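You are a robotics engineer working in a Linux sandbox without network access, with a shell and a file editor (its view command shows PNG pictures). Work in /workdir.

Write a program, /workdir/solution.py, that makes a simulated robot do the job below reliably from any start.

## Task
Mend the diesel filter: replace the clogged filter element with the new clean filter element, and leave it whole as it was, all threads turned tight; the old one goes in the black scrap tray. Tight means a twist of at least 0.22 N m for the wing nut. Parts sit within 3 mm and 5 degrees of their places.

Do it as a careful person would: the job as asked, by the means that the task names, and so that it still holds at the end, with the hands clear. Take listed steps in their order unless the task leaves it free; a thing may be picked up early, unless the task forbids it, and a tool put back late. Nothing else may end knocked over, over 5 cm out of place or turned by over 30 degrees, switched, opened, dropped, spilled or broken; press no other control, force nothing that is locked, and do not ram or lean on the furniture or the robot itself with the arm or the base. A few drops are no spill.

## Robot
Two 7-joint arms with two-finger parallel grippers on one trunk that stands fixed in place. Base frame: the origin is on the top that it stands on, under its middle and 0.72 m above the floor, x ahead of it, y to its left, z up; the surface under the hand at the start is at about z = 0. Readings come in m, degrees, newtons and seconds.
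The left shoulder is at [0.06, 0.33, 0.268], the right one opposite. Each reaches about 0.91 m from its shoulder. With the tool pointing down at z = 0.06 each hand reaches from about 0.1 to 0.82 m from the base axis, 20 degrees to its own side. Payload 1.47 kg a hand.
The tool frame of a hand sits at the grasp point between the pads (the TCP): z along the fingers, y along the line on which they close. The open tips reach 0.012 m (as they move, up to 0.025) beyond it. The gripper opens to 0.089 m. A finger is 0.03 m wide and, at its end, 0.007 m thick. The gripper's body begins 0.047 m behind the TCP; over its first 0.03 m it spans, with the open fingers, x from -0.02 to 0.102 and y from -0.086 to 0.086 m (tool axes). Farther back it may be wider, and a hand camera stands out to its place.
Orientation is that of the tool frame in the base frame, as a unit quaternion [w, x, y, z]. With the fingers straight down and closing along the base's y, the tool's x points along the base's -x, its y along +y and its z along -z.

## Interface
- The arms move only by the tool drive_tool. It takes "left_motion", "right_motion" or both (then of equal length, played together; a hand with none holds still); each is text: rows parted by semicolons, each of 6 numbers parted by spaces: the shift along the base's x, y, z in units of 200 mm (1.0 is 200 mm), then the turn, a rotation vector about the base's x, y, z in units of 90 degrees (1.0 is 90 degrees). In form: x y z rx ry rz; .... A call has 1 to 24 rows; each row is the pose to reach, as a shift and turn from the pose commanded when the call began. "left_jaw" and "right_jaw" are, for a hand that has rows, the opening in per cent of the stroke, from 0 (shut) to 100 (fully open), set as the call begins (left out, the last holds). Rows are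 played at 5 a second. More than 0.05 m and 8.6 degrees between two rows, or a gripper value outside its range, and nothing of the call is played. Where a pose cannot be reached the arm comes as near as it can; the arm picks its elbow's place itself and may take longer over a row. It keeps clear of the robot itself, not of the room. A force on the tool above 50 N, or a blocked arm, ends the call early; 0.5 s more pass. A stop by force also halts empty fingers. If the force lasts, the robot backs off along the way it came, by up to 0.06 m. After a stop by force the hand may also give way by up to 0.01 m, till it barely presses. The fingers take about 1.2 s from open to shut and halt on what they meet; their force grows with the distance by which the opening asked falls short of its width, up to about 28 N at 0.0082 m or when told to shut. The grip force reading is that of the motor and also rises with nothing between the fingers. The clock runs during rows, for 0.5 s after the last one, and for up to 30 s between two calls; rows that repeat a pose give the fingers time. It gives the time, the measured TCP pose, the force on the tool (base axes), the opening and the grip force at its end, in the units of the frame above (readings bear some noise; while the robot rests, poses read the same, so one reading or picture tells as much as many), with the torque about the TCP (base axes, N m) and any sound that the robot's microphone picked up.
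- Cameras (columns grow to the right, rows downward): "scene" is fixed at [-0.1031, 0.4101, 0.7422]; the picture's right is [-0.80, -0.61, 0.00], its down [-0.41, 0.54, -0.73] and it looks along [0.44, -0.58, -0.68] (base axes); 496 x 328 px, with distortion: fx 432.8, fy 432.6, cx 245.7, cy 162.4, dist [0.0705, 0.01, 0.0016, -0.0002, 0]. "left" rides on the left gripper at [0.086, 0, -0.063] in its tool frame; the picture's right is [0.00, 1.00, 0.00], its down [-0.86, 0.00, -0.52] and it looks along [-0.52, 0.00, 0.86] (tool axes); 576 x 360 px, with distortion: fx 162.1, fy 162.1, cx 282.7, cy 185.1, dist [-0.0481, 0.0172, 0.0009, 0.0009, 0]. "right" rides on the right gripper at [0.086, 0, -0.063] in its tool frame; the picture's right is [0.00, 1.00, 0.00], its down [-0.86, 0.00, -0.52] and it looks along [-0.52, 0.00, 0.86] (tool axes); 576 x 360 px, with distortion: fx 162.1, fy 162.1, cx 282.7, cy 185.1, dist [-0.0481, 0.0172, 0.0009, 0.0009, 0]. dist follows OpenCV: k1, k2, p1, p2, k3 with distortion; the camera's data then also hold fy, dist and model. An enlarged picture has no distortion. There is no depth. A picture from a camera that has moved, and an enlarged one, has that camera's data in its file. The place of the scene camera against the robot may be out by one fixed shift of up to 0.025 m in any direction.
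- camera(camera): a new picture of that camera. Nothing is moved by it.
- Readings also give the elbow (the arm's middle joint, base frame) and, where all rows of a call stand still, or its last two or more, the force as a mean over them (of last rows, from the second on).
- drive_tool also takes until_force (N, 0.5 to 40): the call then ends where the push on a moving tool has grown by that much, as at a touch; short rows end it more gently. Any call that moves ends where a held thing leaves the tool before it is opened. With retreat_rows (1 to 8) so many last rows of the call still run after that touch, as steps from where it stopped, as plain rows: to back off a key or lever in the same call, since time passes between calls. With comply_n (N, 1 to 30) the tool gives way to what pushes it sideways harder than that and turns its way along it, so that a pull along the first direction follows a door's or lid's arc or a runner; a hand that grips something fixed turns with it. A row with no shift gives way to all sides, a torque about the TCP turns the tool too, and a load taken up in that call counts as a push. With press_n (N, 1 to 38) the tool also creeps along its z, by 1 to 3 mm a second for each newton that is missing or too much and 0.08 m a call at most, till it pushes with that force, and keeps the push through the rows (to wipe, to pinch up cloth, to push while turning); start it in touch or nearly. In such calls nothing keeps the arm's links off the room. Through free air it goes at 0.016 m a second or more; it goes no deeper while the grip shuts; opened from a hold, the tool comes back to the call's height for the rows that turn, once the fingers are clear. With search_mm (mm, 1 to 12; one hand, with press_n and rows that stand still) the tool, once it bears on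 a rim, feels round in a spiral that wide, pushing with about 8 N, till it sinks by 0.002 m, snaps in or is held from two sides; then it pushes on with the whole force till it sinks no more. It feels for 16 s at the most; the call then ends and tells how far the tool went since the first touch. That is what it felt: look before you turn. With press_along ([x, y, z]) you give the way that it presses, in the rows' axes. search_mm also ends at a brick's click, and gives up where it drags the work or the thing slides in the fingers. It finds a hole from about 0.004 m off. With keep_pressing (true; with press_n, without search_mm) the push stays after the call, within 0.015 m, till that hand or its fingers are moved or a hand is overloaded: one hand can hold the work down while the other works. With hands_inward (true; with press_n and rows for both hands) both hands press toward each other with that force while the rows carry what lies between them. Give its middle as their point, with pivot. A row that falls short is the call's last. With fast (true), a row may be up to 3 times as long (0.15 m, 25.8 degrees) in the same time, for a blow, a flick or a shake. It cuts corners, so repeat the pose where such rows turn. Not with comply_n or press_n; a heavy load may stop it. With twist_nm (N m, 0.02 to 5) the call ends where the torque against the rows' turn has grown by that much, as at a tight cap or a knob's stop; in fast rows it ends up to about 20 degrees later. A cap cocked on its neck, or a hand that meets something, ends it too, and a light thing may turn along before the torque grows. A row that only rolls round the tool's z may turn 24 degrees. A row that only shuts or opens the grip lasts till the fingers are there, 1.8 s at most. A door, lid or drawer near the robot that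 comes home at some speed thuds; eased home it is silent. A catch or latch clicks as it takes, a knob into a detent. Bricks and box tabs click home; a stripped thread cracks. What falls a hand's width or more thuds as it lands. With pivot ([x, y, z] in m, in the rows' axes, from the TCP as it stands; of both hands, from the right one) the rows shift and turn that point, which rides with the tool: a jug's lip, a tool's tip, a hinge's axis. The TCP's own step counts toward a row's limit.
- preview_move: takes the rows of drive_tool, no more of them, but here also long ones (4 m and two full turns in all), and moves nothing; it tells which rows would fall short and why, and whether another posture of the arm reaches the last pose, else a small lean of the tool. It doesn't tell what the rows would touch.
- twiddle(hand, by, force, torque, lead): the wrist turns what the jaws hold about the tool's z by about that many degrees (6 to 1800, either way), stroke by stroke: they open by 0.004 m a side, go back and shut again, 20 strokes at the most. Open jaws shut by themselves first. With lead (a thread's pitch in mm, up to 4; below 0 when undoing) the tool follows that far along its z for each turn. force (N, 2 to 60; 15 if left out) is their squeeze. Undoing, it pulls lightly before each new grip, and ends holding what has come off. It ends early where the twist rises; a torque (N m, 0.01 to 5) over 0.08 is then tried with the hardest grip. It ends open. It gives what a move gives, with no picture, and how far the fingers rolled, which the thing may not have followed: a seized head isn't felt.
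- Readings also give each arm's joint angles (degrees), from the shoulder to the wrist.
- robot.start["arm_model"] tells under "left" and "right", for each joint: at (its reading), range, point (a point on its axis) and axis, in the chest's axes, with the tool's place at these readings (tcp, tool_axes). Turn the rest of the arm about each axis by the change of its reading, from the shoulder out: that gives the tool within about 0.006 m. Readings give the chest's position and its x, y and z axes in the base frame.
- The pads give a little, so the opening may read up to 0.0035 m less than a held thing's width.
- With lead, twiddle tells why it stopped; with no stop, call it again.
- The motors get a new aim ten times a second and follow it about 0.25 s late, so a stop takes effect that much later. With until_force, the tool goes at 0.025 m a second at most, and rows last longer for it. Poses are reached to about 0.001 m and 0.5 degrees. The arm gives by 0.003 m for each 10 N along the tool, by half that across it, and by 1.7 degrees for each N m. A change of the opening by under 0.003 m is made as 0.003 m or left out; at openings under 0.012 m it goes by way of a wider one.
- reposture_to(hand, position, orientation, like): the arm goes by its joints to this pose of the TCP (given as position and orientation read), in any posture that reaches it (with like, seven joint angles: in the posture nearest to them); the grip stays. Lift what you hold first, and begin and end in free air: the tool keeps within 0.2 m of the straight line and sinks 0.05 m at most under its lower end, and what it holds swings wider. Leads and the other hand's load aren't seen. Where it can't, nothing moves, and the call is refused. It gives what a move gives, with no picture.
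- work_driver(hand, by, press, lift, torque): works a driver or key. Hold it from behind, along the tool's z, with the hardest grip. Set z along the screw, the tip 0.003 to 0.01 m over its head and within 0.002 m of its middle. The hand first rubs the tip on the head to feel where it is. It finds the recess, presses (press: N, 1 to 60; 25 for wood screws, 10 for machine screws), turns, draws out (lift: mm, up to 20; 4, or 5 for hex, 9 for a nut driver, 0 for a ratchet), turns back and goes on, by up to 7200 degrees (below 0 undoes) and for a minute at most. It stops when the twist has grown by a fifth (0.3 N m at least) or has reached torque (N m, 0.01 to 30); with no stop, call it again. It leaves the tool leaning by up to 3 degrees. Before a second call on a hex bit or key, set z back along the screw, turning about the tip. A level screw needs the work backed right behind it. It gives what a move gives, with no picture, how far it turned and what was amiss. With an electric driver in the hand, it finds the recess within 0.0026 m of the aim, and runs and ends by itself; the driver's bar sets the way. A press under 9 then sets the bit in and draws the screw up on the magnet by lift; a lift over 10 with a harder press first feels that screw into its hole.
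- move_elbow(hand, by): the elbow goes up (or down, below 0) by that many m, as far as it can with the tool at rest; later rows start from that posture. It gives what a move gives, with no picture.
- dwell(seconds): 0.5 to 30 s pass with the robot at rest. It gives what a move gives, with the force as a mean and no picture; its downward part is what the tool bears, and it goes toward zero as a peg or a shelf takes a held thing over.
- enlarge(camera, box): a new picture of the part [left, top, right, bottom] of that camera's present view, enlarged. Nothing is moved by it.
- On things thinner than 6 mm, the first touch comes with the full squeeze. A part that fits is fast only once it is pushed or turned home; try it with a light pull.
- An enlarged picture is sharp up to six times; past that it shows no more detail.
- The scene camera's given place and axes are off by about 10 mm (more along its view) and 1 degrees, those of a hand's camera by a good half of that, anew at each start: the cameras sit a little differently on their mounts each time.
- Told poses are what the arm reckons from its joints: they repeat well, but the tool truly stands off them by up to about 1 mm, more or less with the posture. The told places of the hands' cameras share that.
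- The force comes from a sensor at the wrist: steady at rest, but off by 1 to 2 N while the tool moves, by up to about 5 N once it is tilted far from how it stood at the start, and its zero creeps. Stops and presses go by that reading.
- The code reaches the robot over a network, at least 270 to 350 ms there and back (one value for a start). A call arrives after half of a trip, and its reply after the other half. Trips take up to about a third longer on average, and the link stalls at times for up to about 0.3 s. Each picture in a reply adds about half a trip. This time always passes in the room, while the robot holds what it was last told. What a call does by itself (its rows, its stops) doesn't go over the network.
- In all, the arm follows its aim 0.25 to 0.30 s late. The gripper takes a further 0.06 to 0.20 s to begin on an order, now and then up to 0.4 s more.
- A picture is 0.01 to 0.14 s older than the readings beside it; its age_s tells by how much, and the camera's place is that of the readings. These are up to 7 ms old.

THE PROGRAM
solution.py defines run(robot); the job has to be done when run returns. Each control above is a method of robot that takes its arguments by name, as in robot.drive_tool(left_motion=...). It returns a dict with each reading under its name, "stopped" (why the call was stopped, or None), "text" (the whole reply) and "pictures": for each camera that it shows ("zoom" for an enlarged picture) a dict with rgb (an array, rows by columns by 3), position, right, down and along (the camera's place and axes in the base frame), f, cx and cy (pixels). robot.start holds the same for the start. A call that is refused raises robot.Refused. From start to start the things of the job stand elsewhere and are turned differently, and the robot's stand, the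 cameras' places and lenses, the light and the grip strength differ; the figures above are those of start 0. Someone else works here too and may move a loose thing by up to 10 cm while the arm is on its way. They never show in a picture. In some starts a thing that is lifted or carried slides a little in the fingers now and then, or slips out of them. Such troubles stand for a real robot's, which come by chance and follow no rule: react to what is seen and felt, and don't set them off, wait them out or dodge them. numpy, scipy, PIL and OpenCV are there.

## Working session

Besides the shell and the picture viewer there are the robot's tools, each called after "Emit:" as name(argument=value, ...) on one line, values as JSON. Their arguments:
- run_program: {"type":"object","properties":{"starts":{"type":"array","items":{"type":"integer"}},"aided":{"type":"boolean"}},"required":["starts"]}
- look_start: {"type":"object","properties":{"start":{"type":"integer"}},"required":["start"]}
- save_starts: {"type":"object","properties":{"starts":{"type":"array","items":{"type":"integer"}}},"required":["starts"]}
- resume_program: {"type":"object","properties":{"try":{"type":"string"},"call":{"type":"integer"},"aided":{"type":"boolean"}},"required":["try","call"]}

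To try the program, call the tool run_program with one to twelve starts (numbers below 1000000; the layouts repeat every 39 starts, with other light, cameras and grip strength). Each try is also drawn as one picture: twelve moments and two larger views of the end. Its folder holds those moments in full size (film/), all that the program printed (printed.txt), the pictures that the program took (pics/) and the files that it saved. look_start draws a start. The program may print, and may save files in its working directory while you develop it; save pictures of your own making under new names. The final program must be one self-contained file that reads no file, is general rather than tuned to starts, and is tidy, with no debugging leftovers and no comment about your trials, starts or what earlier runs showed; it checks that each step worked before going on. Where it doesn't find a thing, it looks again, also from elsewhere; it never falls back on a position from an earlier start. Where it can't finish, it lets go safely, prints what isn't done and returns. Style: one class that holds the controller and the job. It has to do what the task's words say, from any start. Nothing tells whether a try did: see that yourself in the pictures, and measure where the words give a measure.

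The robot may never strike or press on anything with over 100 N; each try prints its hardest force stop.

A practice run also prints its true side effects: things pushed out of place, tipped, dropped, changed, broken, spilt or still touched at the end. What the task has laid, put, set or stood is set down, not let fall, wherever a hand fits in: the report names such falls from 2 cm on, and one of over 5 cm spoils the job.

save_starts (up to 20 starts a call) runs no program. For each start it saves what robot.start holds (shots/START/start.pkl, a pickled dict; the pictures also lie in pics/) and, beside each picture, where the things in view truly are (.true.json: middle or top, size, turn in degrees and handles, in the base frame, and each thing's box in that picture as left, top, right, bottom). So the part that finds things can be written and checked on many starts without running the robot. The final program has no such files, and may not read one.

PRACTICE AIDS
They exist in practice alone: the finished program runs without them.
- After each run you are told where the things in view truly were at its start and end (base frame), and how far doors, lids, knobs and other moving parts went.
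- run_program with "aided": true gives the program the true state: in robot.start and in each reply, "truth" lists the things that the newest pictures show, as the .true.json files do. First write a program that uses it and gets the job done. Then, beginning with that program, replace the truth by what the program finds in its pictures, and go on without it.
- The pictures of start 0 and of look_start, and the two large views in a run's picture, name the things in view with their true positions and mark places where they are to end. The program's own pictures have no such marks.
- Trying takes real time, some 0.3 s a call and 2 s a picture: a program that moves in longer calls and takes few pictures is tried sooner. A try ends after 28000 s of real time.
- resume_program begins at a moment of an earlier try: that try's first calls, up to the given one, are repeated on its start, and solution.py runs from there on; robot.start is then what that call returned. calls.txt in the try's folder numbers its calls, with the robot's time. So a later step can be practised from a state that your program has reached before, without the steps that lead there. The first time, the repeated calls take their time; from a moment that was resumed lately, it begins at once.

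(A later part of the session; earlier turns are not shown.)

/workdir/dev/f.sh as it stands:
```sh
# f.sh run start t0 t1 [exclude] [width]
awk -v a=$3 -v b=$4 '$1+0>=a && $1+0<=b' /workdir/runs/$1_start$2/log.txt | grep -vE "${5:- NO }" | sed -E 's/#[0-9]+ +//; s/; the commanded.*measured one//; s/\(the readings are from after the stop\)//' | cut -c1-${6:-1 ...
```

View /workdir/runs/039_start142/film.png

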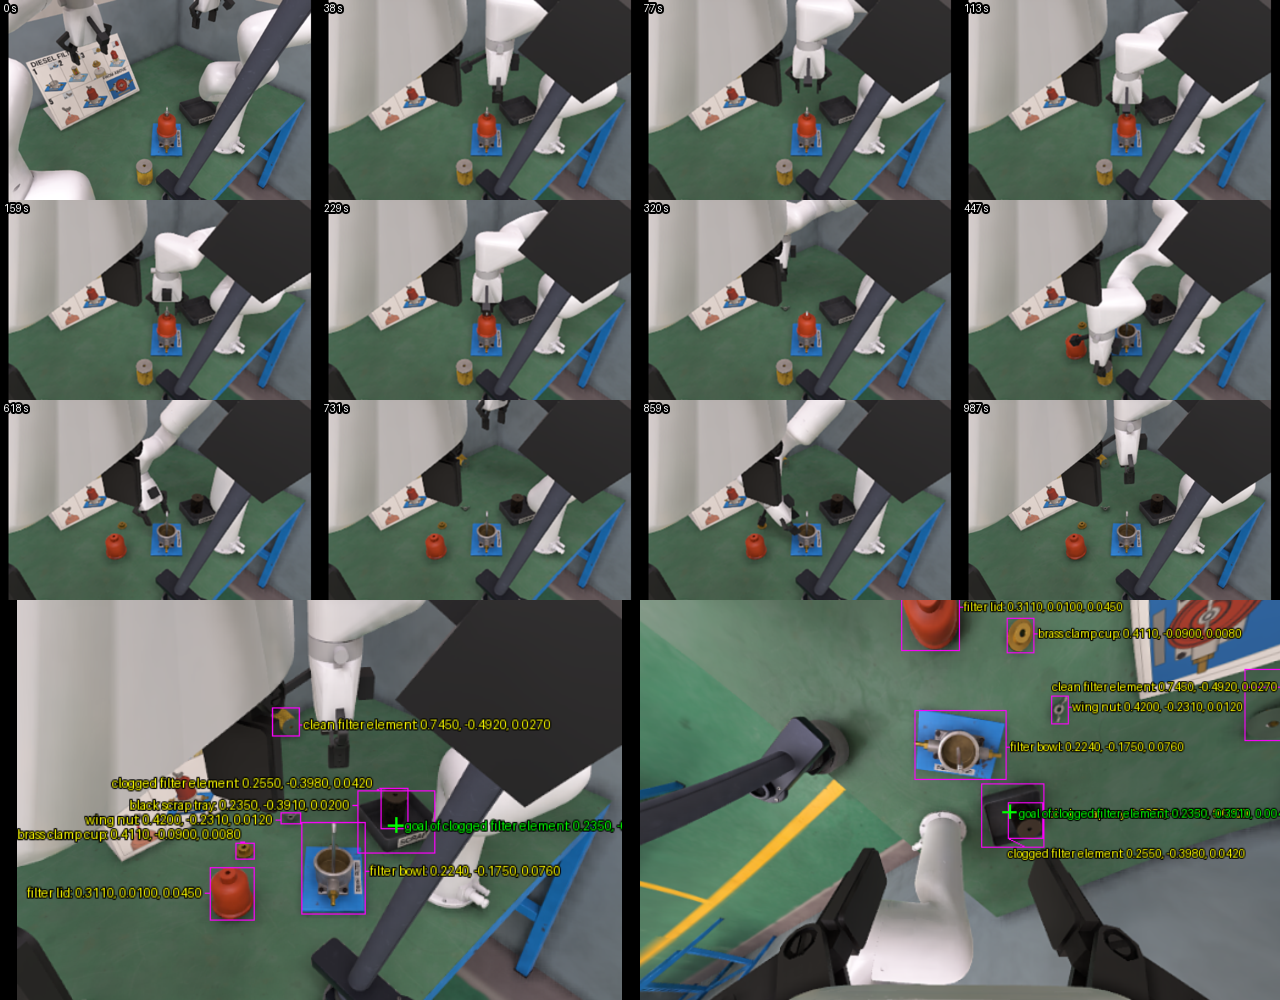

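```bash
cd /workdir && sh dev/f.sh 039 142 400 1100 | cut -c1-220 | head -230
```

```text
 403 feel 3 to z 107.5 free p=[223.8 -175.5 107.5] yaw=-140 roll=3 tilt=-0 F=[0.  0.1 0.3] Tz=0.00 gap=73.2 j3=12
 405 shut p=[223.9 -175.5 107.7] yaw=-140 roll=3 tilt=0 F=[0.  0.  0.3] Tz=-0.01 gap=53.6 j3=12
 405 fit[36] old ok s=0.51 c=0.91 [223.7 -175.6 22.0] y134 t0 err=[-0.3 -0.6 -0.5] tilt=0
 405 load [-0.3 -0.3 85.7]
 408 feel 15 to z 122.7 free p=[223.8 -175.4 122.9] yaw=-140 roll=3 tilt=0 F=[-0.1 -0.1 -0.9] Tz=-0.01 gap=53.6 j3=12
 411 set_in_tray
 411 easiest right [251.3 -401.1 89.8] roll -5 tilt 0 merit 10
 415 elbow [ -7.1 -69.9  -7.8 156.   -7.4  93.7   4.4]
 415 fit[37] tray ok s=0.72 c=1.01 [235.0 -391.1 0.0] y71 t0 err=[0.0 -0.1 -0.0] tilt=0
 415 easiest right [254.1 -398.0 89.8] roll -4 tilt 0 merit 12
 415 set_down
 424 feel 6 to z 109.8 free p=[254.1 -398.4 109.9] yaw=-195 roll=-5 tilt=0 F=[-0.2  0.  -0.8] Tz=-0.01 gap=53.6 j3=-13
 426 feel 2.5 to z 81.8 TOUCH p=[254.7 -398.2 89.7] yaw=-195 roll=-4 tilt=-0 F=[-0.1 -0.3  0.5] Tz=0.00 gap=53.6 j3=-14
 430 fit[38] old ok s=0.69 c=0.92 [254.7 -398.4 4.5] y0 t0 err=[-0.3 -0.4 -0.0] tilt=0
 430 put_on new
 430 choose new {'right': (35, 3), 'left': (16, -14)}
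 430 use right
 430 fetch new
 430 pick_up new
 430 hold fitting [145.5 4.7 85.5] roll 46 tilt 0 release 0 merit 35.0
 438 elbow [ 45.  -25.9  28.  142.9  13.9  61.   33.5]
 439 fit[39] new ok s=0.81 c=0.94 [146.4 5.9 0.0] y-0 t0 err=[-0.6 -0.1 -0.5] tilt=0
 445 feel 3 to z 85.5 free p=[146.1 6.0 85.9] yaw=-150 roll=45 tilt=0 F=[-0.2 -0.2  0.1] Tz=0.00 gap=78.0 j3=34
 447 shut p=[146.1 6.1 86.1] yaw=-150 roll=46 tilt=0 F=[-0.2  0.2  0.2] Tz=0.00 gap=53.6 j3=34
 447 fit[40] new ok s=0.76 c=0.79 [145.9 6.3 0.0] y-0 t0 err=[-1.1 0.3 -0.5] tilt=0
 447 load [-0.7 0.5 86.1]
 449 slip_on_stud
 453 elbow [ 58.6 -26.5  14.4 134.5   6.6  71.2  39.6]
 455 KEY heard thud
 455 STOP stopped in row 4 (right hand): the held thing left the tool
 455 FAIL slip_on_stud the part has slipped from the fingers p=[190.0 -86.8 269.8] yaw=-144 roll=26 tilt=0 F=[-0.5 -0.2  0. ] Tz=0.00 gap=13.9 j3=4
 455 back_off
 458 put_on new
 467 recognise new
 467 fit[43] new ok s=0.75 c=0.77 [162.9 -3.5 27.0] y-153 t90 err=[1.8 0.8 0.0] tilt=90
 467 choose new {'right': (35, 3), 'left': (16, -14)}
 467 use right
 467 fetch new
 467 pick_up new
 467 hold moving [150.8 20.0 34.3] roll -42 tilt 0 release 0 merit -11.2
 478 fit[44] new ok s=0.66 c=0.79 [161.2 -4.5 27.0] y-153 t90 err=[0.1 -0.1 0.0] tilt=90
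 478 fit[44] new ok s=0.66 c=0.79 [161.2 -4.4 27.0] y-153 t90 err=[0.1 -0.0 0.0] tilt=90
 484 feel 3 to z 34.3 free p=[148.9 19.2 34.5] yaw=-63 roll=-41 tilt=0 F=[-0.2 -0.2  0.3] Tz=0.00 gap=78.0 j3=5
 486 shut p=[149.0 19.3 34.8] yaw=-63 roll=-41 tilt=0 F=[-0.1 -0.2  0.4] Tz=0.00 gap=52.8 j3=5
 488 set_aside
 488 easiest right [419.6 -357.2 35.1] roll 10 tilt 0 merit 35
 488 set_down
 501 feel 6 to z 55.1 free p=[419.8 -357.4 55.7] yaw=-195 roll=11 tilt=-0 F=[-0.2  0.  -0.4] Tz=0.01 gap=52.8 j3=-26
 504 feel 2.5 to z 27.1 TOUCH p=[420.6 -357.3 34.7] yaw=-194 roll=10 tilt=0 F=[-0.1  0.  -0.2] Tz=0.00 gap=52.8 j3=-25
 507 fit[45] new ok s=0.71 c=0.75 [393.9 -354.2 27.0] y75 t90 err=[0.1 0.3 0.0] tilt=90
 507 fit[45] new ok s=0.68 c=0.75 [393.8 -354.2 27.4] y75 t90 err=[0.1 0.3 0.3] tilt=90
 507 choose new {'right': (35, 3), 'left': (16, -14)}
 507 use right
 507 fetch new
 507 pick_up new
 507 hold righting [432.6 -364.3 33.9] roll 9 tilt -20 release 60 merit 35.0
 515 fit[46] new ok s=0.79 c=0.43 [393.4 -354.0 27.0] y75 t90 err=[-0.3 0.5 0.0] tilt=90
 515 fit[46] new ok s=0.79 c=0.43 [393.4 -354.1 27.0] y76 t90 err=[-0.3 0.5 0.0] tilt=90
 520 feel 3 to z 33.9 free p=[433.0 -363.5 33.3] yaw=-195 roll=9 tilt=-20 F=[ 0.  -0.2  0.1] Tz=0.00 gap=78.0 j3=-26
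 526 shut p=[431.8 -364.9 34.1] yaw=-195 roll=9 tilt=-20 F=[-0.3 -0.2  0.2] Tz=-0.01 gap=52.0 j3=-26
 528 set_aside
 528 easiest right [653.4 -469.3 45.2] roll -0 tilt 60 merit 35
 528 set_down
 537 swung p=[652.8 -468.7 232.7] yaw=-193 roll=0 tilt=60 F=[-0.1  0.4 -0.1] Tz=-0.07 gap=52.0 j3=-0 [-12.6  12.2  -0.5 136.5   0.4 -28.6  -0.1]
 543 feel 6 to z 65.2 free p=[653.6 -468.6 65.8] yaw=-193 roll=0 tilt=60 F=[-0.2  0.5  0. ] Tz=-0.08 gap=52.0 j3=-0
 546 feel 2.5 to z 37.2 TOUCH p=[654.0 -469.5 45.1] yaw=-193 roll=0 tilt=60 F=[-0.2  0.2  0.6] Tz=-0.07 gap=52.0 j3=-0
 549 fit[47] new ok s=0.79 c=0.96 [654.5 -469.7 0.0] y-0 t0 err=[0.5 1.3 -0.5] tilt=0
 549 choose new {'right': (35, 3), 'left': (16, -14)}
 549 use right
 549 fetch new
 549 pick_up new
 549 hold fitting [654.5 -469.7 85.5] roll 1 tilt 0 release 0 merit 35.0
 556 swung p=[606.8 -458.7 205.3] yaw=-193 roll=-0 tilt=0 F=[ 0.  -0.2  0. ] Tz=0.00 gap=72.5 j3=0 [-13.2  18.6   0.1  96.8  -0.3  64.6   0. ]
 560 fit[48] new ok s=0.82 c=0.93 [653.7 -469.7 0.0] y0 t0 err=[-0.3 1.3 -0.5] tilt=0
 565 feel 3 to z 85.5 free p=[653.9 -468.9 85.2] yaw=-194 roll=1 tilt=0 F=[-0.3 -0.1  0.3] Tz=0.01 gap=78.5 j3=-0
 571 shut p=[653.3 -469.8 85.1] yaw=-194 roll=1 tilt=0 F=[-0.1 -0.1  0.3] Tz=0.00 gap=52.4 j3=-0
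 571 fit[49] new ok s=0.73 c=0.84 [653.6 -470.1 -0.0] y76 t0 err=[-0.4 0.9 -0.5] tilt=0
 571 load [0.3 -0.1 85.1]
 573 slip_on_stud
 576 KEY heard thud
 576 STOP stopped in row 10 (right hand): the held thing left the tool
 576 FAIL slip_on_stud the part has slipped from the fingers p=[634.9 -465.7 389.4] yaw=-194 roll=1 tilt=-0 F=[-0.1  0.1  0.4] Tz=0.00 gap=22.3 j3=-1
 576 back_off
 585 put_on new
 588 elbow [ 26.6 -45.1   8.2 121.2   6.1 103.5  -6.1]
 592 elbow [ 28.7 -53.6  12.2 161.   10.5  72.3  -7.2]
 598 elbow [ 12.8 -29.8  18.8 110.9   9.3  97.5  30.3]
 598 recognise new
 598 fit[52] new ok s=0.45 c=0.56 [244.9 -166.3 86.7] y-0 t161 err=[-512.3 325.2 24.2] tilt=90
 598 choose new {'right': (-8, 3), 'left': (-8, -14)}
 598 use right
 598 fetch new
 598 pick_up new
 598 hold righting [236.7 -166.6 57.4] roll 41 tilt -33 release 38 merit -14.6
 614 FAIL pick_up the clean element is not where it was p=[266.7 -165.7 103.2] yaw=-178 roll=36 tilt=-33 F=[ 0.  -0.3  0.1] Tz=-0.01 gap=78.0 j3=15
 614 back_off
 625 put_on new
 637 elbow [ 28.6 -27.8   8.4 111.1   4.   96.6  36.4]
 637 recognise new
 637 fit[58] new ok s=0.59 c=0.52 [243.1 -166.4 104.5] y0 t162 err=[-513.7 327.0 41.9] tilt=90
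 648 recognise new
 648 fit[62] new ok s=0.54 c=0.33 [208.2 -183.2 20.4] y48 t29 err=[-525.9 323.4 26.2] tilt=90
 648 choose new {'right': (-16, 3), 'left': (-13, -14)}
 648 use right
 648 fetch new
 648 pick_up new
 648 hold moving [220.6 -166.6 60.1] roll -8 tilt -20 release -20 merit -18.8
 669 FAIL pick_up the clean element is not where it was p=[231.5 -151.2 111.8] yaw=-127 roll=-7 tilt=-20 F=[-0.4  0.3  0.3] Tz=0.04 gap=78.0 j3=14
 669 back_off
 680 put_on new
 695 recognise new
 695 fit[66] new ok s=0.61 c=0.54 [242.4 -166.7 101.3] y0 t161 err=[-514.5 326.8 38.8] tilt=90
 705 recognise new
 705 fit[70] new ok s=0.52 c=0.32 [238.5 -139.6 106.6] y60 t149 err=[-516.9 336.4 47.4] tilt=90
 715 recognise new
 715 fit[73] new ok s=0.55 c=0.65 [220.6 -183.1 43.6] y-24 t29 err=[-507.9 301.8 49.6] tilt=90
 743 elbow [ 30.1 -22.3  23.1  99.8   8.7 101.   53.4]
 743 recognise new
 743 fit[83] new ok s=0.56 c=0.32 [221.0 -168.8 29.0] y36 t18 err=[-514.8 330.0 37.8] tilt=90
 755 recognise new
 755 fit[87] new ok s=0.60 c=0.59 [263.8 -175.7 105.2] y-12 t148 err=[-500.8 320.8 46.6] tilt=90
 777 recognise new
 777 fit[95] new ok s=0.48 c=0.47 [198.8 -183.5 26.0] y34 t45 err=[-524.5 324.0 25.4] tilt=90
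 777 fit[98] new ok s=0.48 c=0.43 [207.2 -177.9 36.5] y34 t44 err=[-516.3 328.9 36.4] tilt=90
 777 fit[99] new ok s=0.35 c=0.50 [686.8 98.1 27.0] y-2 t90 err=[-59.5 552.6 0.0] tilt=90
 777 choose new {'right': (-15, 3), 'left': (-15, -14)}
 777 use right
 777 fetch new
 777 pick_up new
 777 hold moving [222.6 -166.6 59.3] roll 10 tilt -20 release -20 merit -19.1
 810 FAIL pick_up the clean element is not where it was p=[238.0 -155.7 110.9] yaw=-144 roll=9 tilt=-20 F=[-0.4  0.3  0.2] Tz=0.04 gap=78.0 j3=12
 810 back_off
 821 put_on new
 835 recognise new
 835 fit[104] new ok s=0.61 c=0.53 [243.3 -166.8 104.8] y0 t162 err=[-513.5 326.8 42.3] tilt=90
 844 recognise new
 844 fit[107] new ok s=0.51 c=0.32 [207.2 -182.3 20.3] y48 t30 err=[-525.9 324.0 25.9] tilt=90
 844 choose new {'right': (-15, 3), 'left': (-13, -14)}
 844 use right
 844 fetch new
 844 pick_up new
 844 hold moving [228.8 -156.5 59.0] roll -4 tilt -33 release -33 merit -23.9
 859 FAIL pick_up the clean element is not where it was p=[248.0 -133.8 104.7] yaw=-130 roll=-4 tilt=-33 F=[-0.8  0.3  0.1] Tz=0.09 gap=78.0 j3=27
 859 back_off
 870 put_on new
 886 elbow [ 20.6 -28.7  13.6 111.2   6.7  96.8  33.1]
 886 recognise new
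 886 fit[113] new ok s=0.62 c=0.51 [242.9 -166.7 101.6] y0 t161 err=[-514.0 326.8 39.1] tilt=90
 897 recognise new
 897 fit[117] new ok s=0.52 c=0.33 [206.6 -182.6 20.6] y48 t30 err=[-526.5 323.7 26.2] tilt=90
 897 choose new {'right': (-16, 3), 'left': (-13, -14)}
 897 use right
 897 fetch new
 897 pick_up new
 897 hold moving [213.1 -174.9 60.1] roll -5 tilt -20 release -20 merit -25.7
 918 FAIL pick_up the clean element is not where it was p=[224.6 -159.9 112.2] yaw=-129 roll=-5 tilt=-20 F=[-0.8  0.3  0.1] Tz=0.04 gap=78.0 j3=21
 918 back_off
 929 put_on new
 945 elbow [ 30.6 -27.8   6.9 111.3   3.4  96.5  37.1]
 945 recognise new
 945 fit[121] new ok s=0.63 c=0.49 [244.5 -166.6 107.5] y-0 t160 err=[-513.0 325.0 45.2] tilt=90
 957 recognise new
 957 fit[125] new ok s=0.56 c=0.31 [208.4 -182.0 20.7] y48 t29 err=[-525.6 324.6 26.4] tilt=90
 957 choose new {'right': (-13, 3), 'left': (-13, -14)}
 957 use right
 957 fetch new
 957 pick_up new
 957 hold righting [219.4 -167.4 60.7] roll -7 tilt 0 release 19 merit -28.5
 978 FAIL pick_up the clean element is not where it was p=[219.7 -167.9 116.1] yaw=-127 roll=-8 tilt=-0 F=[-0.4  0.4  0.2] Tz=0.02 gap=78.0 j3=4
 978 leave
 978 back_off
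```

```bash
cd /workdir && cat src/a_head.py
```

```text
"""Replace the clogged element of the diesel filter.

The filter is a stack on a centre stud: element, brass clamp cup, lid, wing nut. The robot unscrews the nut, lays
nut, lid and cup on the bench, sets the old element in the scrap tray, threads the new element, cup, lid and nut
back on, and tightens the nut against the wrist's torque sensor. Things are found by their colours and measured by
fitting the edges of their shapes to enlarged hand camera pictures. Lengths are in m and angles in degrees.
"""
from itertools import product
from types import SimpleNamespace

import cv2
import numpy as np
from scipy.optimize import least_squares
from scipy.spatial import ConvexHull
from scipy.spatial.transform import Rotation

UP = np.array([0.0, 0.0, 1.0])

# The robot.
SHOULDERS = {"right": np.array([0.06, -0.33, 0.268]), "left": np.array([0.06, 0.33, 0.268])}
SIDES = {"right": 1, "left": -1}
UPPER_ARM, FOREARM, WRIST_OFFSET, HAND_LENGTH = 0.2977, 0.3511, 0.076, 0.2468
SHORTEST_REACH, LONGEST_REACH = 0.135, 0.633    # shoulder to wrist
LARGEST_ROLL = 150
ROW_UNITS = np.array([0.2] * 3 + [90] * 3)
STROKE = 0.0888             # the gripper's full opening
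FINGER_TIPS = 0.025         # how far the finger tips reach beyond the TCP at most
PAD = 0.015                 # half the width of a finger
POLE = np.array([(0, 0, 0.03, 0.055), (0.035, 0, 0.1, 0.032), (-0.02, 0, 0.1, 0.035), (-0.09, 0, 0.1, 0.035),
                 (-0.12, 0, 0.79, 0.07)] + [(0.02 - 0.21 * z, 0, z, 0.025) for z in np.arange(0.14, 0.76, 0.035)])
FOLDING = [(0.3, 30, 0.42), (0.2, 65, 0.63), (0.2, 160, 0.63)]    # radius, bearing, height: from ready to at rest

# The job.
STUD_TOP = 0.152
THREAD_START = 0.1425       # where the nut's base rests before the thread takes it
PITCH = 0.00125
TIGHT = 0.4                 # N m, well over the 0.22 that is asked
FIRM = 0.3                  # N m, enough where further turning adds no more
CRUISE = 0.18               # whatever hangs lowest from the hand travels at this height
KEEP_HAND = 0.015           # hands are changed only for this much more clearance
LEAFLET_TOP = 0.275
ROOMY = 0.035               # more clearance than this is no better
LEAST_TILT, LARGEST_TILT = -33, 60      # beyond these the camera or the wrist would meet the bench
LEANS = (0, -20, 20, -33, 33)           # tilts of the tool for getting a part out of a narrow place
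BOWS = (0, -0.12, 0.12, -0.25, -0.4)    # how far a route may bow outward, as a share of its length
SURE = 0.44                 # a fit with this score ends a search
NUT_GAP = 0.058             # the open fingers pass the wings
TRIES = 8
STAND_OFF = 0.045           # a laden hand stays back by this much to see past its load
LOOKOUTS = np.array([(0.30, -0.12, 0.42), (0.27, 0.10, 0.42), (0.34, -0.32, 0.42), (0.22, -0.02, 0.45),
                     (0.44, -0.20, 0.42), (0.26, 0.24, 0.42), (0.48, 0.12, 0.38), (0.48, -0.52, 0.38)])
CALIBRATION = [(0, 0, 0.3, 0), (0.03, 0.07, 0.22, 0), (0, 0, 0.205, 90), (0, 0, 0.205, 0), (0.03, -0.05, 0.205, -45),
               (0, 0, 0.205, -90)]      # views of the filter: back from it, aside, height, roll
MAP = np.stack(np.meshgrid(np.arange(-0.3, 1.1, 0.01), np.arange(-1.1, 0.7, 0.01), [0.0], indexing="ij"), -1)[:, :, 0]
SECTION_CELL = 0.00025


# ---------------------------------------------------------------- geometry

def unit(vectors):
    return vectors / (np.linalg.norm(vectors, axis=-1, keepdims=True) + 1e-12)


def wrap(angle):
    return (angle + 180) % 360 - 180


def turn(axis, angle):
    return Rotation.from_rotvec(np.radians(angle) * np.asarray(axis, float)).as_matrix()


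def heading(vector):
    return np.degrees(np.arctan2(vector[..., 1], vector[..., 0]))


def direction(angle):
    return np.stack([np.cos(np.radians(angle)), np.sin(np.radians(angle)), np.zeros_like(angle, float)], -1)


def spread_out(points, distance, count):
    """The first so many of the points, leaving out those within that distance of an earlier one."""
    kept = []
    for point in points:
        if len(kept) < count and all(np.linalg.norm(point - other) > distance for other in kept):
            kept.append(point)
    return kept


def stances_at(places, yaws, tilt=0):
    """A stance is a pose of the tool: x, y, z, yaw and tilt. These are all that join the places with the yaws."""
    return np.array([[*place, yaw, tilt] for place in np.atleast_2d(places) for yaw in yaws], float)


def tool_axes(stances):
    """Fingers down, turned by the yaw, then tilted about the closing line (above 0: the camera goes up)."""
    return Rotation.from_euler("ZY", stances[..., 3:] + (0, 180), degrees=True).as_matrix()


def shifted(stances, shift):
    return stances + shift @ np.eye(3, 5)


def drawn_back(stances, distance):
    return shifted(stances, -distance * tool_axes(stances)[..., 2])


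def roll_at(hand, stances):
    """The roll of the wrist; it is 0 where the camera stands on the side away from the shoulder."""
    return wrap(heading(stances[..., :3] - SHOULDERS[hand]) - 180 - stances[..., 3])


def yaw_at(hand, place, roll):
    return heading(place - SHOULDERS[hand]) - 180 - roll


def polar_stance(hand, radius, bearing, height):
    """A stance given from the shoulder, its bearing counted toward the other arm, with no roll."""
    bearing *= SIDES[hand]
    return np.r_[(SHOULDERS[hand] + radius * direction(bearing))[:2], height, bearing - 180, 0]


def arm_plane(hand, stances):
    """The arm's bearing, and its elbow and wrist (out, up) in the upright plane through the shoulder."""
    along = tool_axes(stances)[..., 2]
    flange = stances[..., :3] - HAND_LENGTH * along - SHOULDERS[hand]
    out = direction(heading(flange))
    wrist = flange - WRIST_OFFSET * unit(np.cross(np.cross(out, UP), along))
    wrist = np.stack([np.sum(wrist * out, -1), wrist[..., 2]], -1)
    span = np.linalg.norm(wrist, axis=-1)
    cosine = (UPPER_ARM ** 2 + span ** 2 - FOREARM ** 2) / (2 * UPPER_ARM * span)
    lean = np.arctan2(wrist[..., 0], wrist[..., 1]) - np.arccos(np.clip(cosine, -1, 1))
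    return heading(flange), UPPER_ARM * np.stack([np.sin(lean), np.cos(lean)], -1), wrist


def upright_joints(hand, stances):
    """The joint angles with the whole arm in one upright plane; a sideways lean of the tool is left out."""
    bearing, elbow, wrist = arm_plane(hand, stances)
    shoulder = heading(elbow[..., ::-1]) - 10.2
    forearm = heading((wrist - elbow)[..., ::-1]) + 12.8
    roll = roll_at(hand, stances)
    bend = 180 - forearm - stances[..., 4] * np.cos(np.radians(roll))
    side, zero = SIDES[hand], np.zeros_like(roll)
    return wrap(np.stack([side * bearing, shoulder, zero, forearm - shoulder, zero, bend, side * roll], -1))


def points_outward(hand, stances):
    """Whether the fingers point straight away from the shoulder. The arm gets there by its joints, as on the way the
    hand lines up with the forearm."""
    return (stances[..., 4] > 10) & (abs(roll_at(hand, stances)) < 4)


def sideways_lean(hand, stances):
    """How far the tool leans out of the arm's plane, which makes the elbow swing aside."""
    return abs(stances[:, 4] * np.sin(np.radians(roll_at(hand, stances))))


def strains_wrist(hand, stances):
    """Whether the wrist would roll too far, or the forearm turn too far about itself for a sideways lean."""
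    twisted = (sideways_lean(hand, stances) > 1.7 * upright_joints(hand, stances)[:, 5]) & (abs(stances[:, 4]) > 10)
    return (abs(roll_at(hand, stances)) > LARGEST_ROLL) | (twisted & ~points_outward(hand, stances))


def arm_balls(hand, stances):
    """Balls (x, y, z, radius) that cover the arm, for each stance: the first five stay near the shoulder."""
    bearing, elbow, wrist = arm_plane(hand, stances)
    out, aside = direction(bearing), direction(bearing - 90 * SIDES[hand])
    origin = 0 * elbow
    forearm = wrist - elbow
    joints = [(origin - (0, 0.21), 0, 0.06), (origin - (0, 0.11), 0, 0.05), (origin, 0, 0.06), (origin, -0.085, 0.052),
              (0.3 * elbow, -0.06, 0.05), (0.65 * elbow, 0, 0.06), (elbow, 0, 0.052), (elbow, 0.075, 0.05),
              (elbow + 0.4 * forearm, 0.01, 0.06), (elbow + 0.75 * forearm, 0.055, 0.045), (wrist, 0.075, 0.04),
              (wrist, 0, 0.045)]
    balls = [np.c_[SHOULDERS[hand] + at[:, :1] * out + at[:, 1:] * UP + offset * aside, np.full(len(at), radius)]
             for at, offset, radius in joints]
    return np.stack(balls, 1)


def hand_balls(stances, gap, load=()):
    """Balls that cover the gripper, its camera and its load, for each stance: the first eight are clear of the tips."""
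    finger = [(0, 0.02, -0.11, 0.042), (0, 0.045 + gap / 4, -0.055, 0.022), (0, gap / 2 + 0.012, -0.018, 0.018),
              (-0.007, gap / 2 + 0.003, 0.014, 0.01), (0.007, gap / 2 + 0.003, 0.014, 0.01)]
    balls = np.array([(0.086, 0, -0.066, 0.02), (0.06, 0, -0.11, 0.016), (0, 0, -0.18, 0.047), (0, 0, -0.25, 0.047),
                      *[(x, side * y, z, radius) for x, y, z, radius in finger for side in (-1, 1)], *load])
    centres = stances[:, None, :3] + np.einsum("nij,bj->nbi", tool_axes(stances), balls[:, :3])
    return np.dstack([centres, np.broadcast_to(balls[:, 3], centres.shape[:2])])


def gaps_to_balls(balls, others):
    """For each stance, the least gap between its balls and the others."""
    apart = np.linalg.norm(balls[..., :, None, :3] - others[..., None, :, :3], axis=-1)
    return (apart - balls[..., :, None, 3] - others[..., None, :, 3]).min((-1, -2))


def gaps_to_posts(balls, posts):
    """For each stance, the least gap between its balls and upright posts (x, y, radius, top)."""
    aside = np.hypot(balls[..., :1] - posts[:, 0], balls[..., 1:2] - posts[:, 1]) - posts[:, 2]
    above = balls[..., 2:3] - posts[:, 3]
    apart = np.hypot(np.maximum(aside, 0), np.maximum(above, 0)) + np.minimum(np.maximum(aside, above), 0)
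    return (apart - balls[..., 3:]).min((-1, -2), initial=1)


def within_reach(hand, stances):
    """The stances, drawn in toward the shoulder where the arm could not stretch so far."""
    bearing, _, wrist = arm_plane(hand, stances)
    excess = wrist[:, 0] - np.sqrt(np.maximum(LONGEST_REACH ** 2 - wrist[:, 1] ** 2, 0))
    return np.c_[stances[:, :3] - np.maximum(excess, 0)[:, None] * direction(bearing), stances[:, 3:]]


def route(hand, start, goal, height, bow):
    """Legs of stances: up, across and down. Across runs round the shoulder, bowed outward by that share of its
    length, and comes in several legs where the wrist rolls far."""
    outs = np.array([start[:3], goal[:3]]) - SHOULDERS[hand]
    radius, bearing = np.linspace(*np.c_[np.hypot(outs[:, 0], outs[:, 1]), heading(outs)], 20).T
    radius += bow * min(np.linalg.norm((goal - start)[:2]), 0.4) * np.sin(np.linspace(0, np.pi, 20))
    across = np.linspace(start, goal, 20)
    across[:, :3] = SHOULDERS[hand] + radius[:, None] * direction(bearing)
    across[:, 2] = height
    pieces = np.array_split(across, 1 + int(abs(roll_at(hand, goal) - roll_at(hand, start)) / 80))
    legs = [np.linspace(start, across[0], 8), *pieces, np.linspace(across[-1], goal, 8)]
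    return [within_reach(hand, leg) for leg in legs]


def spaced(stances, step):
    """Stances along a way, no more than a step and 7.5 degrees apart; the first is left out."""
    stances = np.c_[stances[:, :3], np.unwrap(stances[:, 3], period=360), stances[:, 4]]
    moves = np.diff(stances, axis=0)
    sizes = np.maximum(np.linalg.norm(moves[:, :3], axis=1) / step, np.linalg.norm(moves[:, 3:], axis=1) / 7.5)
    progress = np.r_[0, np.cumsum(sizes)]
    marks = np.linspace(0, progress[-1], int(progress[-1]) + 2)[1:]
    return np.stack([np.interp(marks, progress, column) for column in stances.T], 1)


# ---------------------------------------------------------------- shapes

def make_body(profiles, blocks):
    """The edges of a body made of turned profiles (r, z; counter-clockwise) and convex blocks, given in mm."""
    edges, walls, planes = [], [], []
    section = np.zeros((680, 200), np.uint8)
    for profile in profiles:
        line = np.array(profile, float) / 1000
        cv2.fillPoly(section, [np.rint(line / SECTION_CELL).astype(np.int32)], 1)
        sides = np.roll(line, -1, 0) - line
        normals = unit(sides)[:, ::-1] * (1, -1)
        for i, (r, z) in enumerate(line):
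            if r > 0:
                out = direction(np.linspace(0, 360, 24 + int(r * 1500), endpoint=False))
                faces = [out * nr + UP * nz for nr, nz in normals[[i - 1, i]]]
                edges.append(np.stack([out * r + UP * z, np.cross(UP, out), *faces], 1))
            if r + abs(sides[i, 0]) > 0 and abs(normals[i, 0]) > 0.1:
                count = int(np.linalg.norm(sides[i]) * 500) + 1
                walls += [[*(line[i] + sides[i] * (k + 0.5) / count), *normals[i]] for k in range(count)]
    for block in blocks:
        hull = ConvexHull(np.array(block, float) / 1000)
        planes.append(np.unique(hull.equations.round(6), axis=0))
        for face, others in enumerate(hull.neighbors):
            for k, other in enumerate(others):
                n1, n2 = hull.equations[[face, other], :3]
                if face < other and n1 @ n2 < 0.999:
                    a, b = hull.points[np.delete(hull.simplices[face], k)]
                    count = int(np.sqrt(np.linalg.norm(b - a) * 4500)) + 1
                    edges.append([[a + (b - a) * (i + 0.5) / count, unit(b - a), n1, n2] for i in range(count)])
    return SimpleNamespace(edges=np.concatenate(edges), walls=np.reshape(walls, (-1, 4)), planes=planes,
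                           section=cv2.erode(section, np.ones((3, 3), np.uint8)))


def make_thing(label, colours, profiles=(), blocks=(), tilts=(0,), posts=(), **facts):
    body = make_body(profiles, blocks)
    points = body.edges[:, 0]
    radius, height = np.hypot(points[:, 0], points[:, 1]).max(), points[:, 2].max()
    return SimpleNamespace(label=label, colours=colours, profiles=profiles, blocks=blocks, tilts=tilts, posts=posts,
                           body=body, points=points, radius=radius, height=height, **facts)


def slab(half_length, half_width, height):
    return [(x * half_length, y * half_width, z) for x in (-1, 1) for y in (-1, 1) for z in (0, height)]


BOWL = [(0, 8), (8, 8), (33, 20), (38.6, 51.5), (38.6, 53.5), (32, 53.5), (32, 22), (4, 22), (4, 150.7), (3, 152),
        (0, 152)]
ELEMENT = [(5.1, 0), (27, 0), (27, 3), (26.3, 3), (26.3, 71), (27, 71), (27, 75), (5.1, 75)]
CUP = [(5, 0), (20, 0), (20, 4), (12, 4), (12, 16), (5, 16)]
LID = [(4.4, 0), (31, 0), (31, 8), (39, 8), (39, 10.5), (34.5, 10.5), (34.5, 58), (34, 65), (29, 72), (15.2, 74),
       (15.2, 89), (4.4, 89)]
HUB = [(4.4, 0), (9, 0), (9, 12), (4.4, 12)]
WING = [(4.6, 12), (15.5, 23), (21, 22.6), (22.7, 14.4), (8.5, 0.2)]
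WINGS = [[(side * x, y, z) for x, z in WING for y in (-1.9, 1.9)] for side in (-1, 1)]
FILTER_POSTS = [(0, 0, 0.104, 0), (0, 0, 0.04, 0.054), (0, 0, 0.006, STUD_TOP),
                *[(x, 0, 0.013, 0.045) for x in (-0.08, -0.055, 0.055, 0.08)],
                *[(0.023 * x, 0.022 * y, 0.018, 0.007) for x in range(-3, 4) for y in range(-2, 3)]]
TRAY_POSTS = [(0, 0, 0.096, 0), *[(0.0114 * x, 0.0106 * y, 0.004, 0.04) for x in range(-6, 7) for y in range(-6, 7)
                                  if 6 in (abs(x), abs(y))]]

# seat: the height of a part's base on the stud; grip: the TCP over that base; width: the gap between the pads;
# tilts: those at which it can come to rest; rights: a tilt from which it falls back upright; waist: where on its axis
# it is taken when it has fallen over, and its width there; tops: the ends that may come up, as yaws of the tool from
# that axis; leans: tilts of the tool for taking it where it stands in a narrow place.
THINGS = {
    "filter": make_thing("filter", ("blue", "red"), [BOWL], [slab(85, 60, 7)], posts=FILTER_POSTS, floor=0.007),
    "tray": make_thing("scrap tray", ("dark",), [], [slab(67, 62, 40)], posts=TRAY_POSTS, floor=0.0045),
    "old": make_thing("clogged element", ("dark",), [ELEMENT], seat=0.022, grip=0.0855, width=0.053,
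                      tilts=(0, 90), rights=90, waist=(0.0375, 0.053), tops=(180, 0), leans=LEANS[1:]),
    "new": make_thing("clean element", ("yellow", "pale"), [ELEMENT], seat=0.022, grip=0.0855, width=0.053,
                      tilts=(0, 90), rights=10, waist=(0.0375, 0.053), tops=(180, 0), leans=LEANS[1:]),
    "cup": make_thing("clamp cup", ("yellow",), [CUP], seat=0.097, grip=0.030, width=0.0235,
                      tilts=(0, 123, 180), rights=40, waist=(0.002, 0.04), tops=(180,), leans=LEANS),
    "lid": make_thing("lid", ("red",), [LID], seat=0.046, grip=0.0995, width=0.029,
                      tilts=(0, 93, 134), rights=10, waist=(0.04, 0.069), tops=(180,), leans=()),
    "nut": make_thing("wing nut", ("grey",), [HUB], WINGS, seat=0.135, grip=0.0265, width=0.0175,
                      tilts=(0, 90, 123, 180), rights=30, waist=(0.0144, 0.045), tops=(180,), leans=LEANS),
}
PARTS = ("nut", "cup", "lid", "new", "old")
# Where a part does not stand out by its colour: on which thing, and at which points of it.
HIDING_PLACES = {"old": ("tray", np.array([(0, 0, 0.03)])),
                 "nut": ("filter", np.array([(x, y, 0.018) for x in (-0.045, 0.045) for y in (-0.04, 0.04)]))}


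def filter_body(stack):
    """The bowl with the given parts seated on its stud; the nut is left out, as it turns."""
    parts = [THINGS[name] for name in stack if name != "nut"]
    seated = [np.add(profile, (0, 1000 * part.seat)) for part in parts for profile in part.profiles]
    return make_body([BOWL] + seated, THINGS["filter"].blocks)


def make_pose(place, axes):
    return SimpleNamespace(place=place, axes=axes)


def turned(pose, angles):
    """The pairs of place and axes for a pose turned about the upright by each of the angles."""
    return [(pose.place, turn(UP, angle) @ pose.axes) for angle in angles]


def turned_like(axes, earlier):
    """A round part does not show how it is turned about its own axis, so that is carried over from earlier axes."""
    return axes @ turn(UP, heading(earlier[:, 0] @ axes))


def middle_of(thing, pose):
    return pose.place + pose.axes[:, 2] * thing.height / 2


def points_of(thing, pose):
    return thing.points @ pose.axes.T + pose.place


def bottom_of(thing, pose):
    return points_of(thing, pose)[:, 2].min()


def tilt_of(pose):
    return np.degrees(np.arccos(np.clip(pose.axes[2, 2], -1, 1)))


def is_upright(pose):
    return tilt_of(pose) < 15


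def posts_of(thing, pose):
    """Upright posts (x, y, radius, top) that cover a thing; the first spans all of its footprint."""
    if thing.posts:
        return [(*(pose.place + pose.axes @ (x, y, 0))[:2], radius, top) for x, y, radius, top in thing.posts]
    middle, points = middle_of(thing, pose)[:2], points_of(thing, pose)
    return [(*middle, np.linalg.norm(points[:, :2] - middle, axis=1).max(), points[:, 2].max())]


def leaflet_posts(points, wall):
    """Posts over the points that the leaflet covers. It leans toward the wall, so they rise from its foot, the
    straight front edge of the points."""
    depths = points @ direction(heading(wall) + np.arange(-30, 31)).T
    depths -= depths.min(0, initial=1)
    depth = depths[:, np.sum(depths < 0.04, 0).argmax()]
    return [(x, y, 0.012, top) for (x, y, _), top in zip(points, np.minimum(0.04 + 2 * depth, LEAFLET_TOP))]


def waist_stances(thing, pose, yaws, tilt, over_ground):
    """Stances that have a part's waist deep between the pads, with the finger tips at least so far over the ground."""
    height, width = thing.waist
    waist = pose.place + height * pose.axes[:, 2]
    depth = min((waist[2] - bottom_of(thing, pose) - over_ground) / direction(abs(tilt)).sum(), PAD)
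    tips = FINGER_TIPS + 0.0004 - 2.5 * (width - 0.018) ** 2
    stances = stances_at(waist, yaws, tilt)
    return shifted(stances, tool_axes(stances) @ (np.sign(tilt) * (PAD - depth), 0, depth - tips))


def make_hold(stances, width, release, purpose, cost=0):
    """A way to take a part: the stances for it, the width between the pads, the tool's tilt for setting the part
    down, what the hold is good for (fitting the part, righting it or merely moving it) and what counts against it."""
    return SimpleNamespace(stances=stances, width=width, release=release, purpose=purpose, cost=cost)


def holds(thing, pose):
    """The ways to take a part in that pose, the most useful first."""
    axis, tilt, width = pose.axes[:, 2], tilt_of(pose), thing.waist[1]
    all_round, both_ways = np.arange(0, 360, 10), np.array([0, 180])
    yaws = heading(pose.axes[:, 0]) + (both_ways if thing.blocks else all_round)
    if is_upright(pose):
        first = make_hold(stances_at(pose.place + thing.grip * axis, yaws), thing.width, 0, "fitting")
    else:
        yaws = yaws + 90 if tilt > 165 else heading(axis) + thing.tops
        in_one_go = tilt - thing.rights < LARGEST_TILT - LEAST_TILT + 10
        goal = thing.rights if in_one_go else max(rest for rest in thing.tilts if rest < tilt - 10)
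        turning = max(tilt - goal, 0)
        lean = np.clip(min(LARGEST_TILT - turning, 90 - tilt), LEAST_TILT, 0)
        release = min(lean + turning, LARGEST_TILT)
        first = make_hold(waist_stances(thing, pose, yaws, lean, -0.0005), width, release, "righting")
    yaws = all_round if is_upright(pose) or thing.height < width else heading(axis) + both_ways
    return [first] + [make_hold(shifted(waist_stances(thing, pose, yaws, lean, 0.009), aside * direction(yaws)),
                                width, lean, "moving", 0.004 + 0.3 * abs(aside))
                      for lean in (thing.leans if is_upright(pose) else LEANS) for aside in (0, -0.011, 0.011)]


def poses_over(point, thing, angles):
    """The poses of a thing, for each yaw, tilt and roll, with its middle over a point of the surface under it."""
    return [(point - np.r_[axes[:2, 2] * thing.height / 2, (thing.points @ axes[2]).min()], axes)
            for axes in Rotation.from_euler("ZYZ", angles, degrees=True).as_matrix()]


def resting_angles(thing, tilt):
    """The ways in which a thing can rest by itself at that tilt."""
    if tilt % 180 == 0:
        return [(yaw, tilt, 0) for yaw in (range(0, 180, 6) if thing.blocks else (0,))]
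    rolls = (72, 90, 108) if thing.blocks and tilt == 90 else (90,)
    return [(yaw, tilt, roll) for yaw in range(0, 360, 15) for roll in rolls]


def leaning_angles(thing):
    """The ways in which a thing can lean against another, in coarse steps."""
    step, rolls = (24, np.arange(0, 180, 22.5)) if thing.blocks else (12, (0,))
    return [(yaw, tilt, roll) for tilt in range(18, 170, step) for roll in rolls
            for yaw in np.linspace(0, 360, int(360 / step * np.sin(np.radians(tilt))) + 1, endpoint=False)]


def lies_over(point, thing, pose):
    """Whether a point is over the footprint of the tray or of the filter's plate."""
    return np.all(abs((point - pose.place) @ pose.axes)[:2] < np.max(thing.blocks[0], 0)[:2] / 1000)
```

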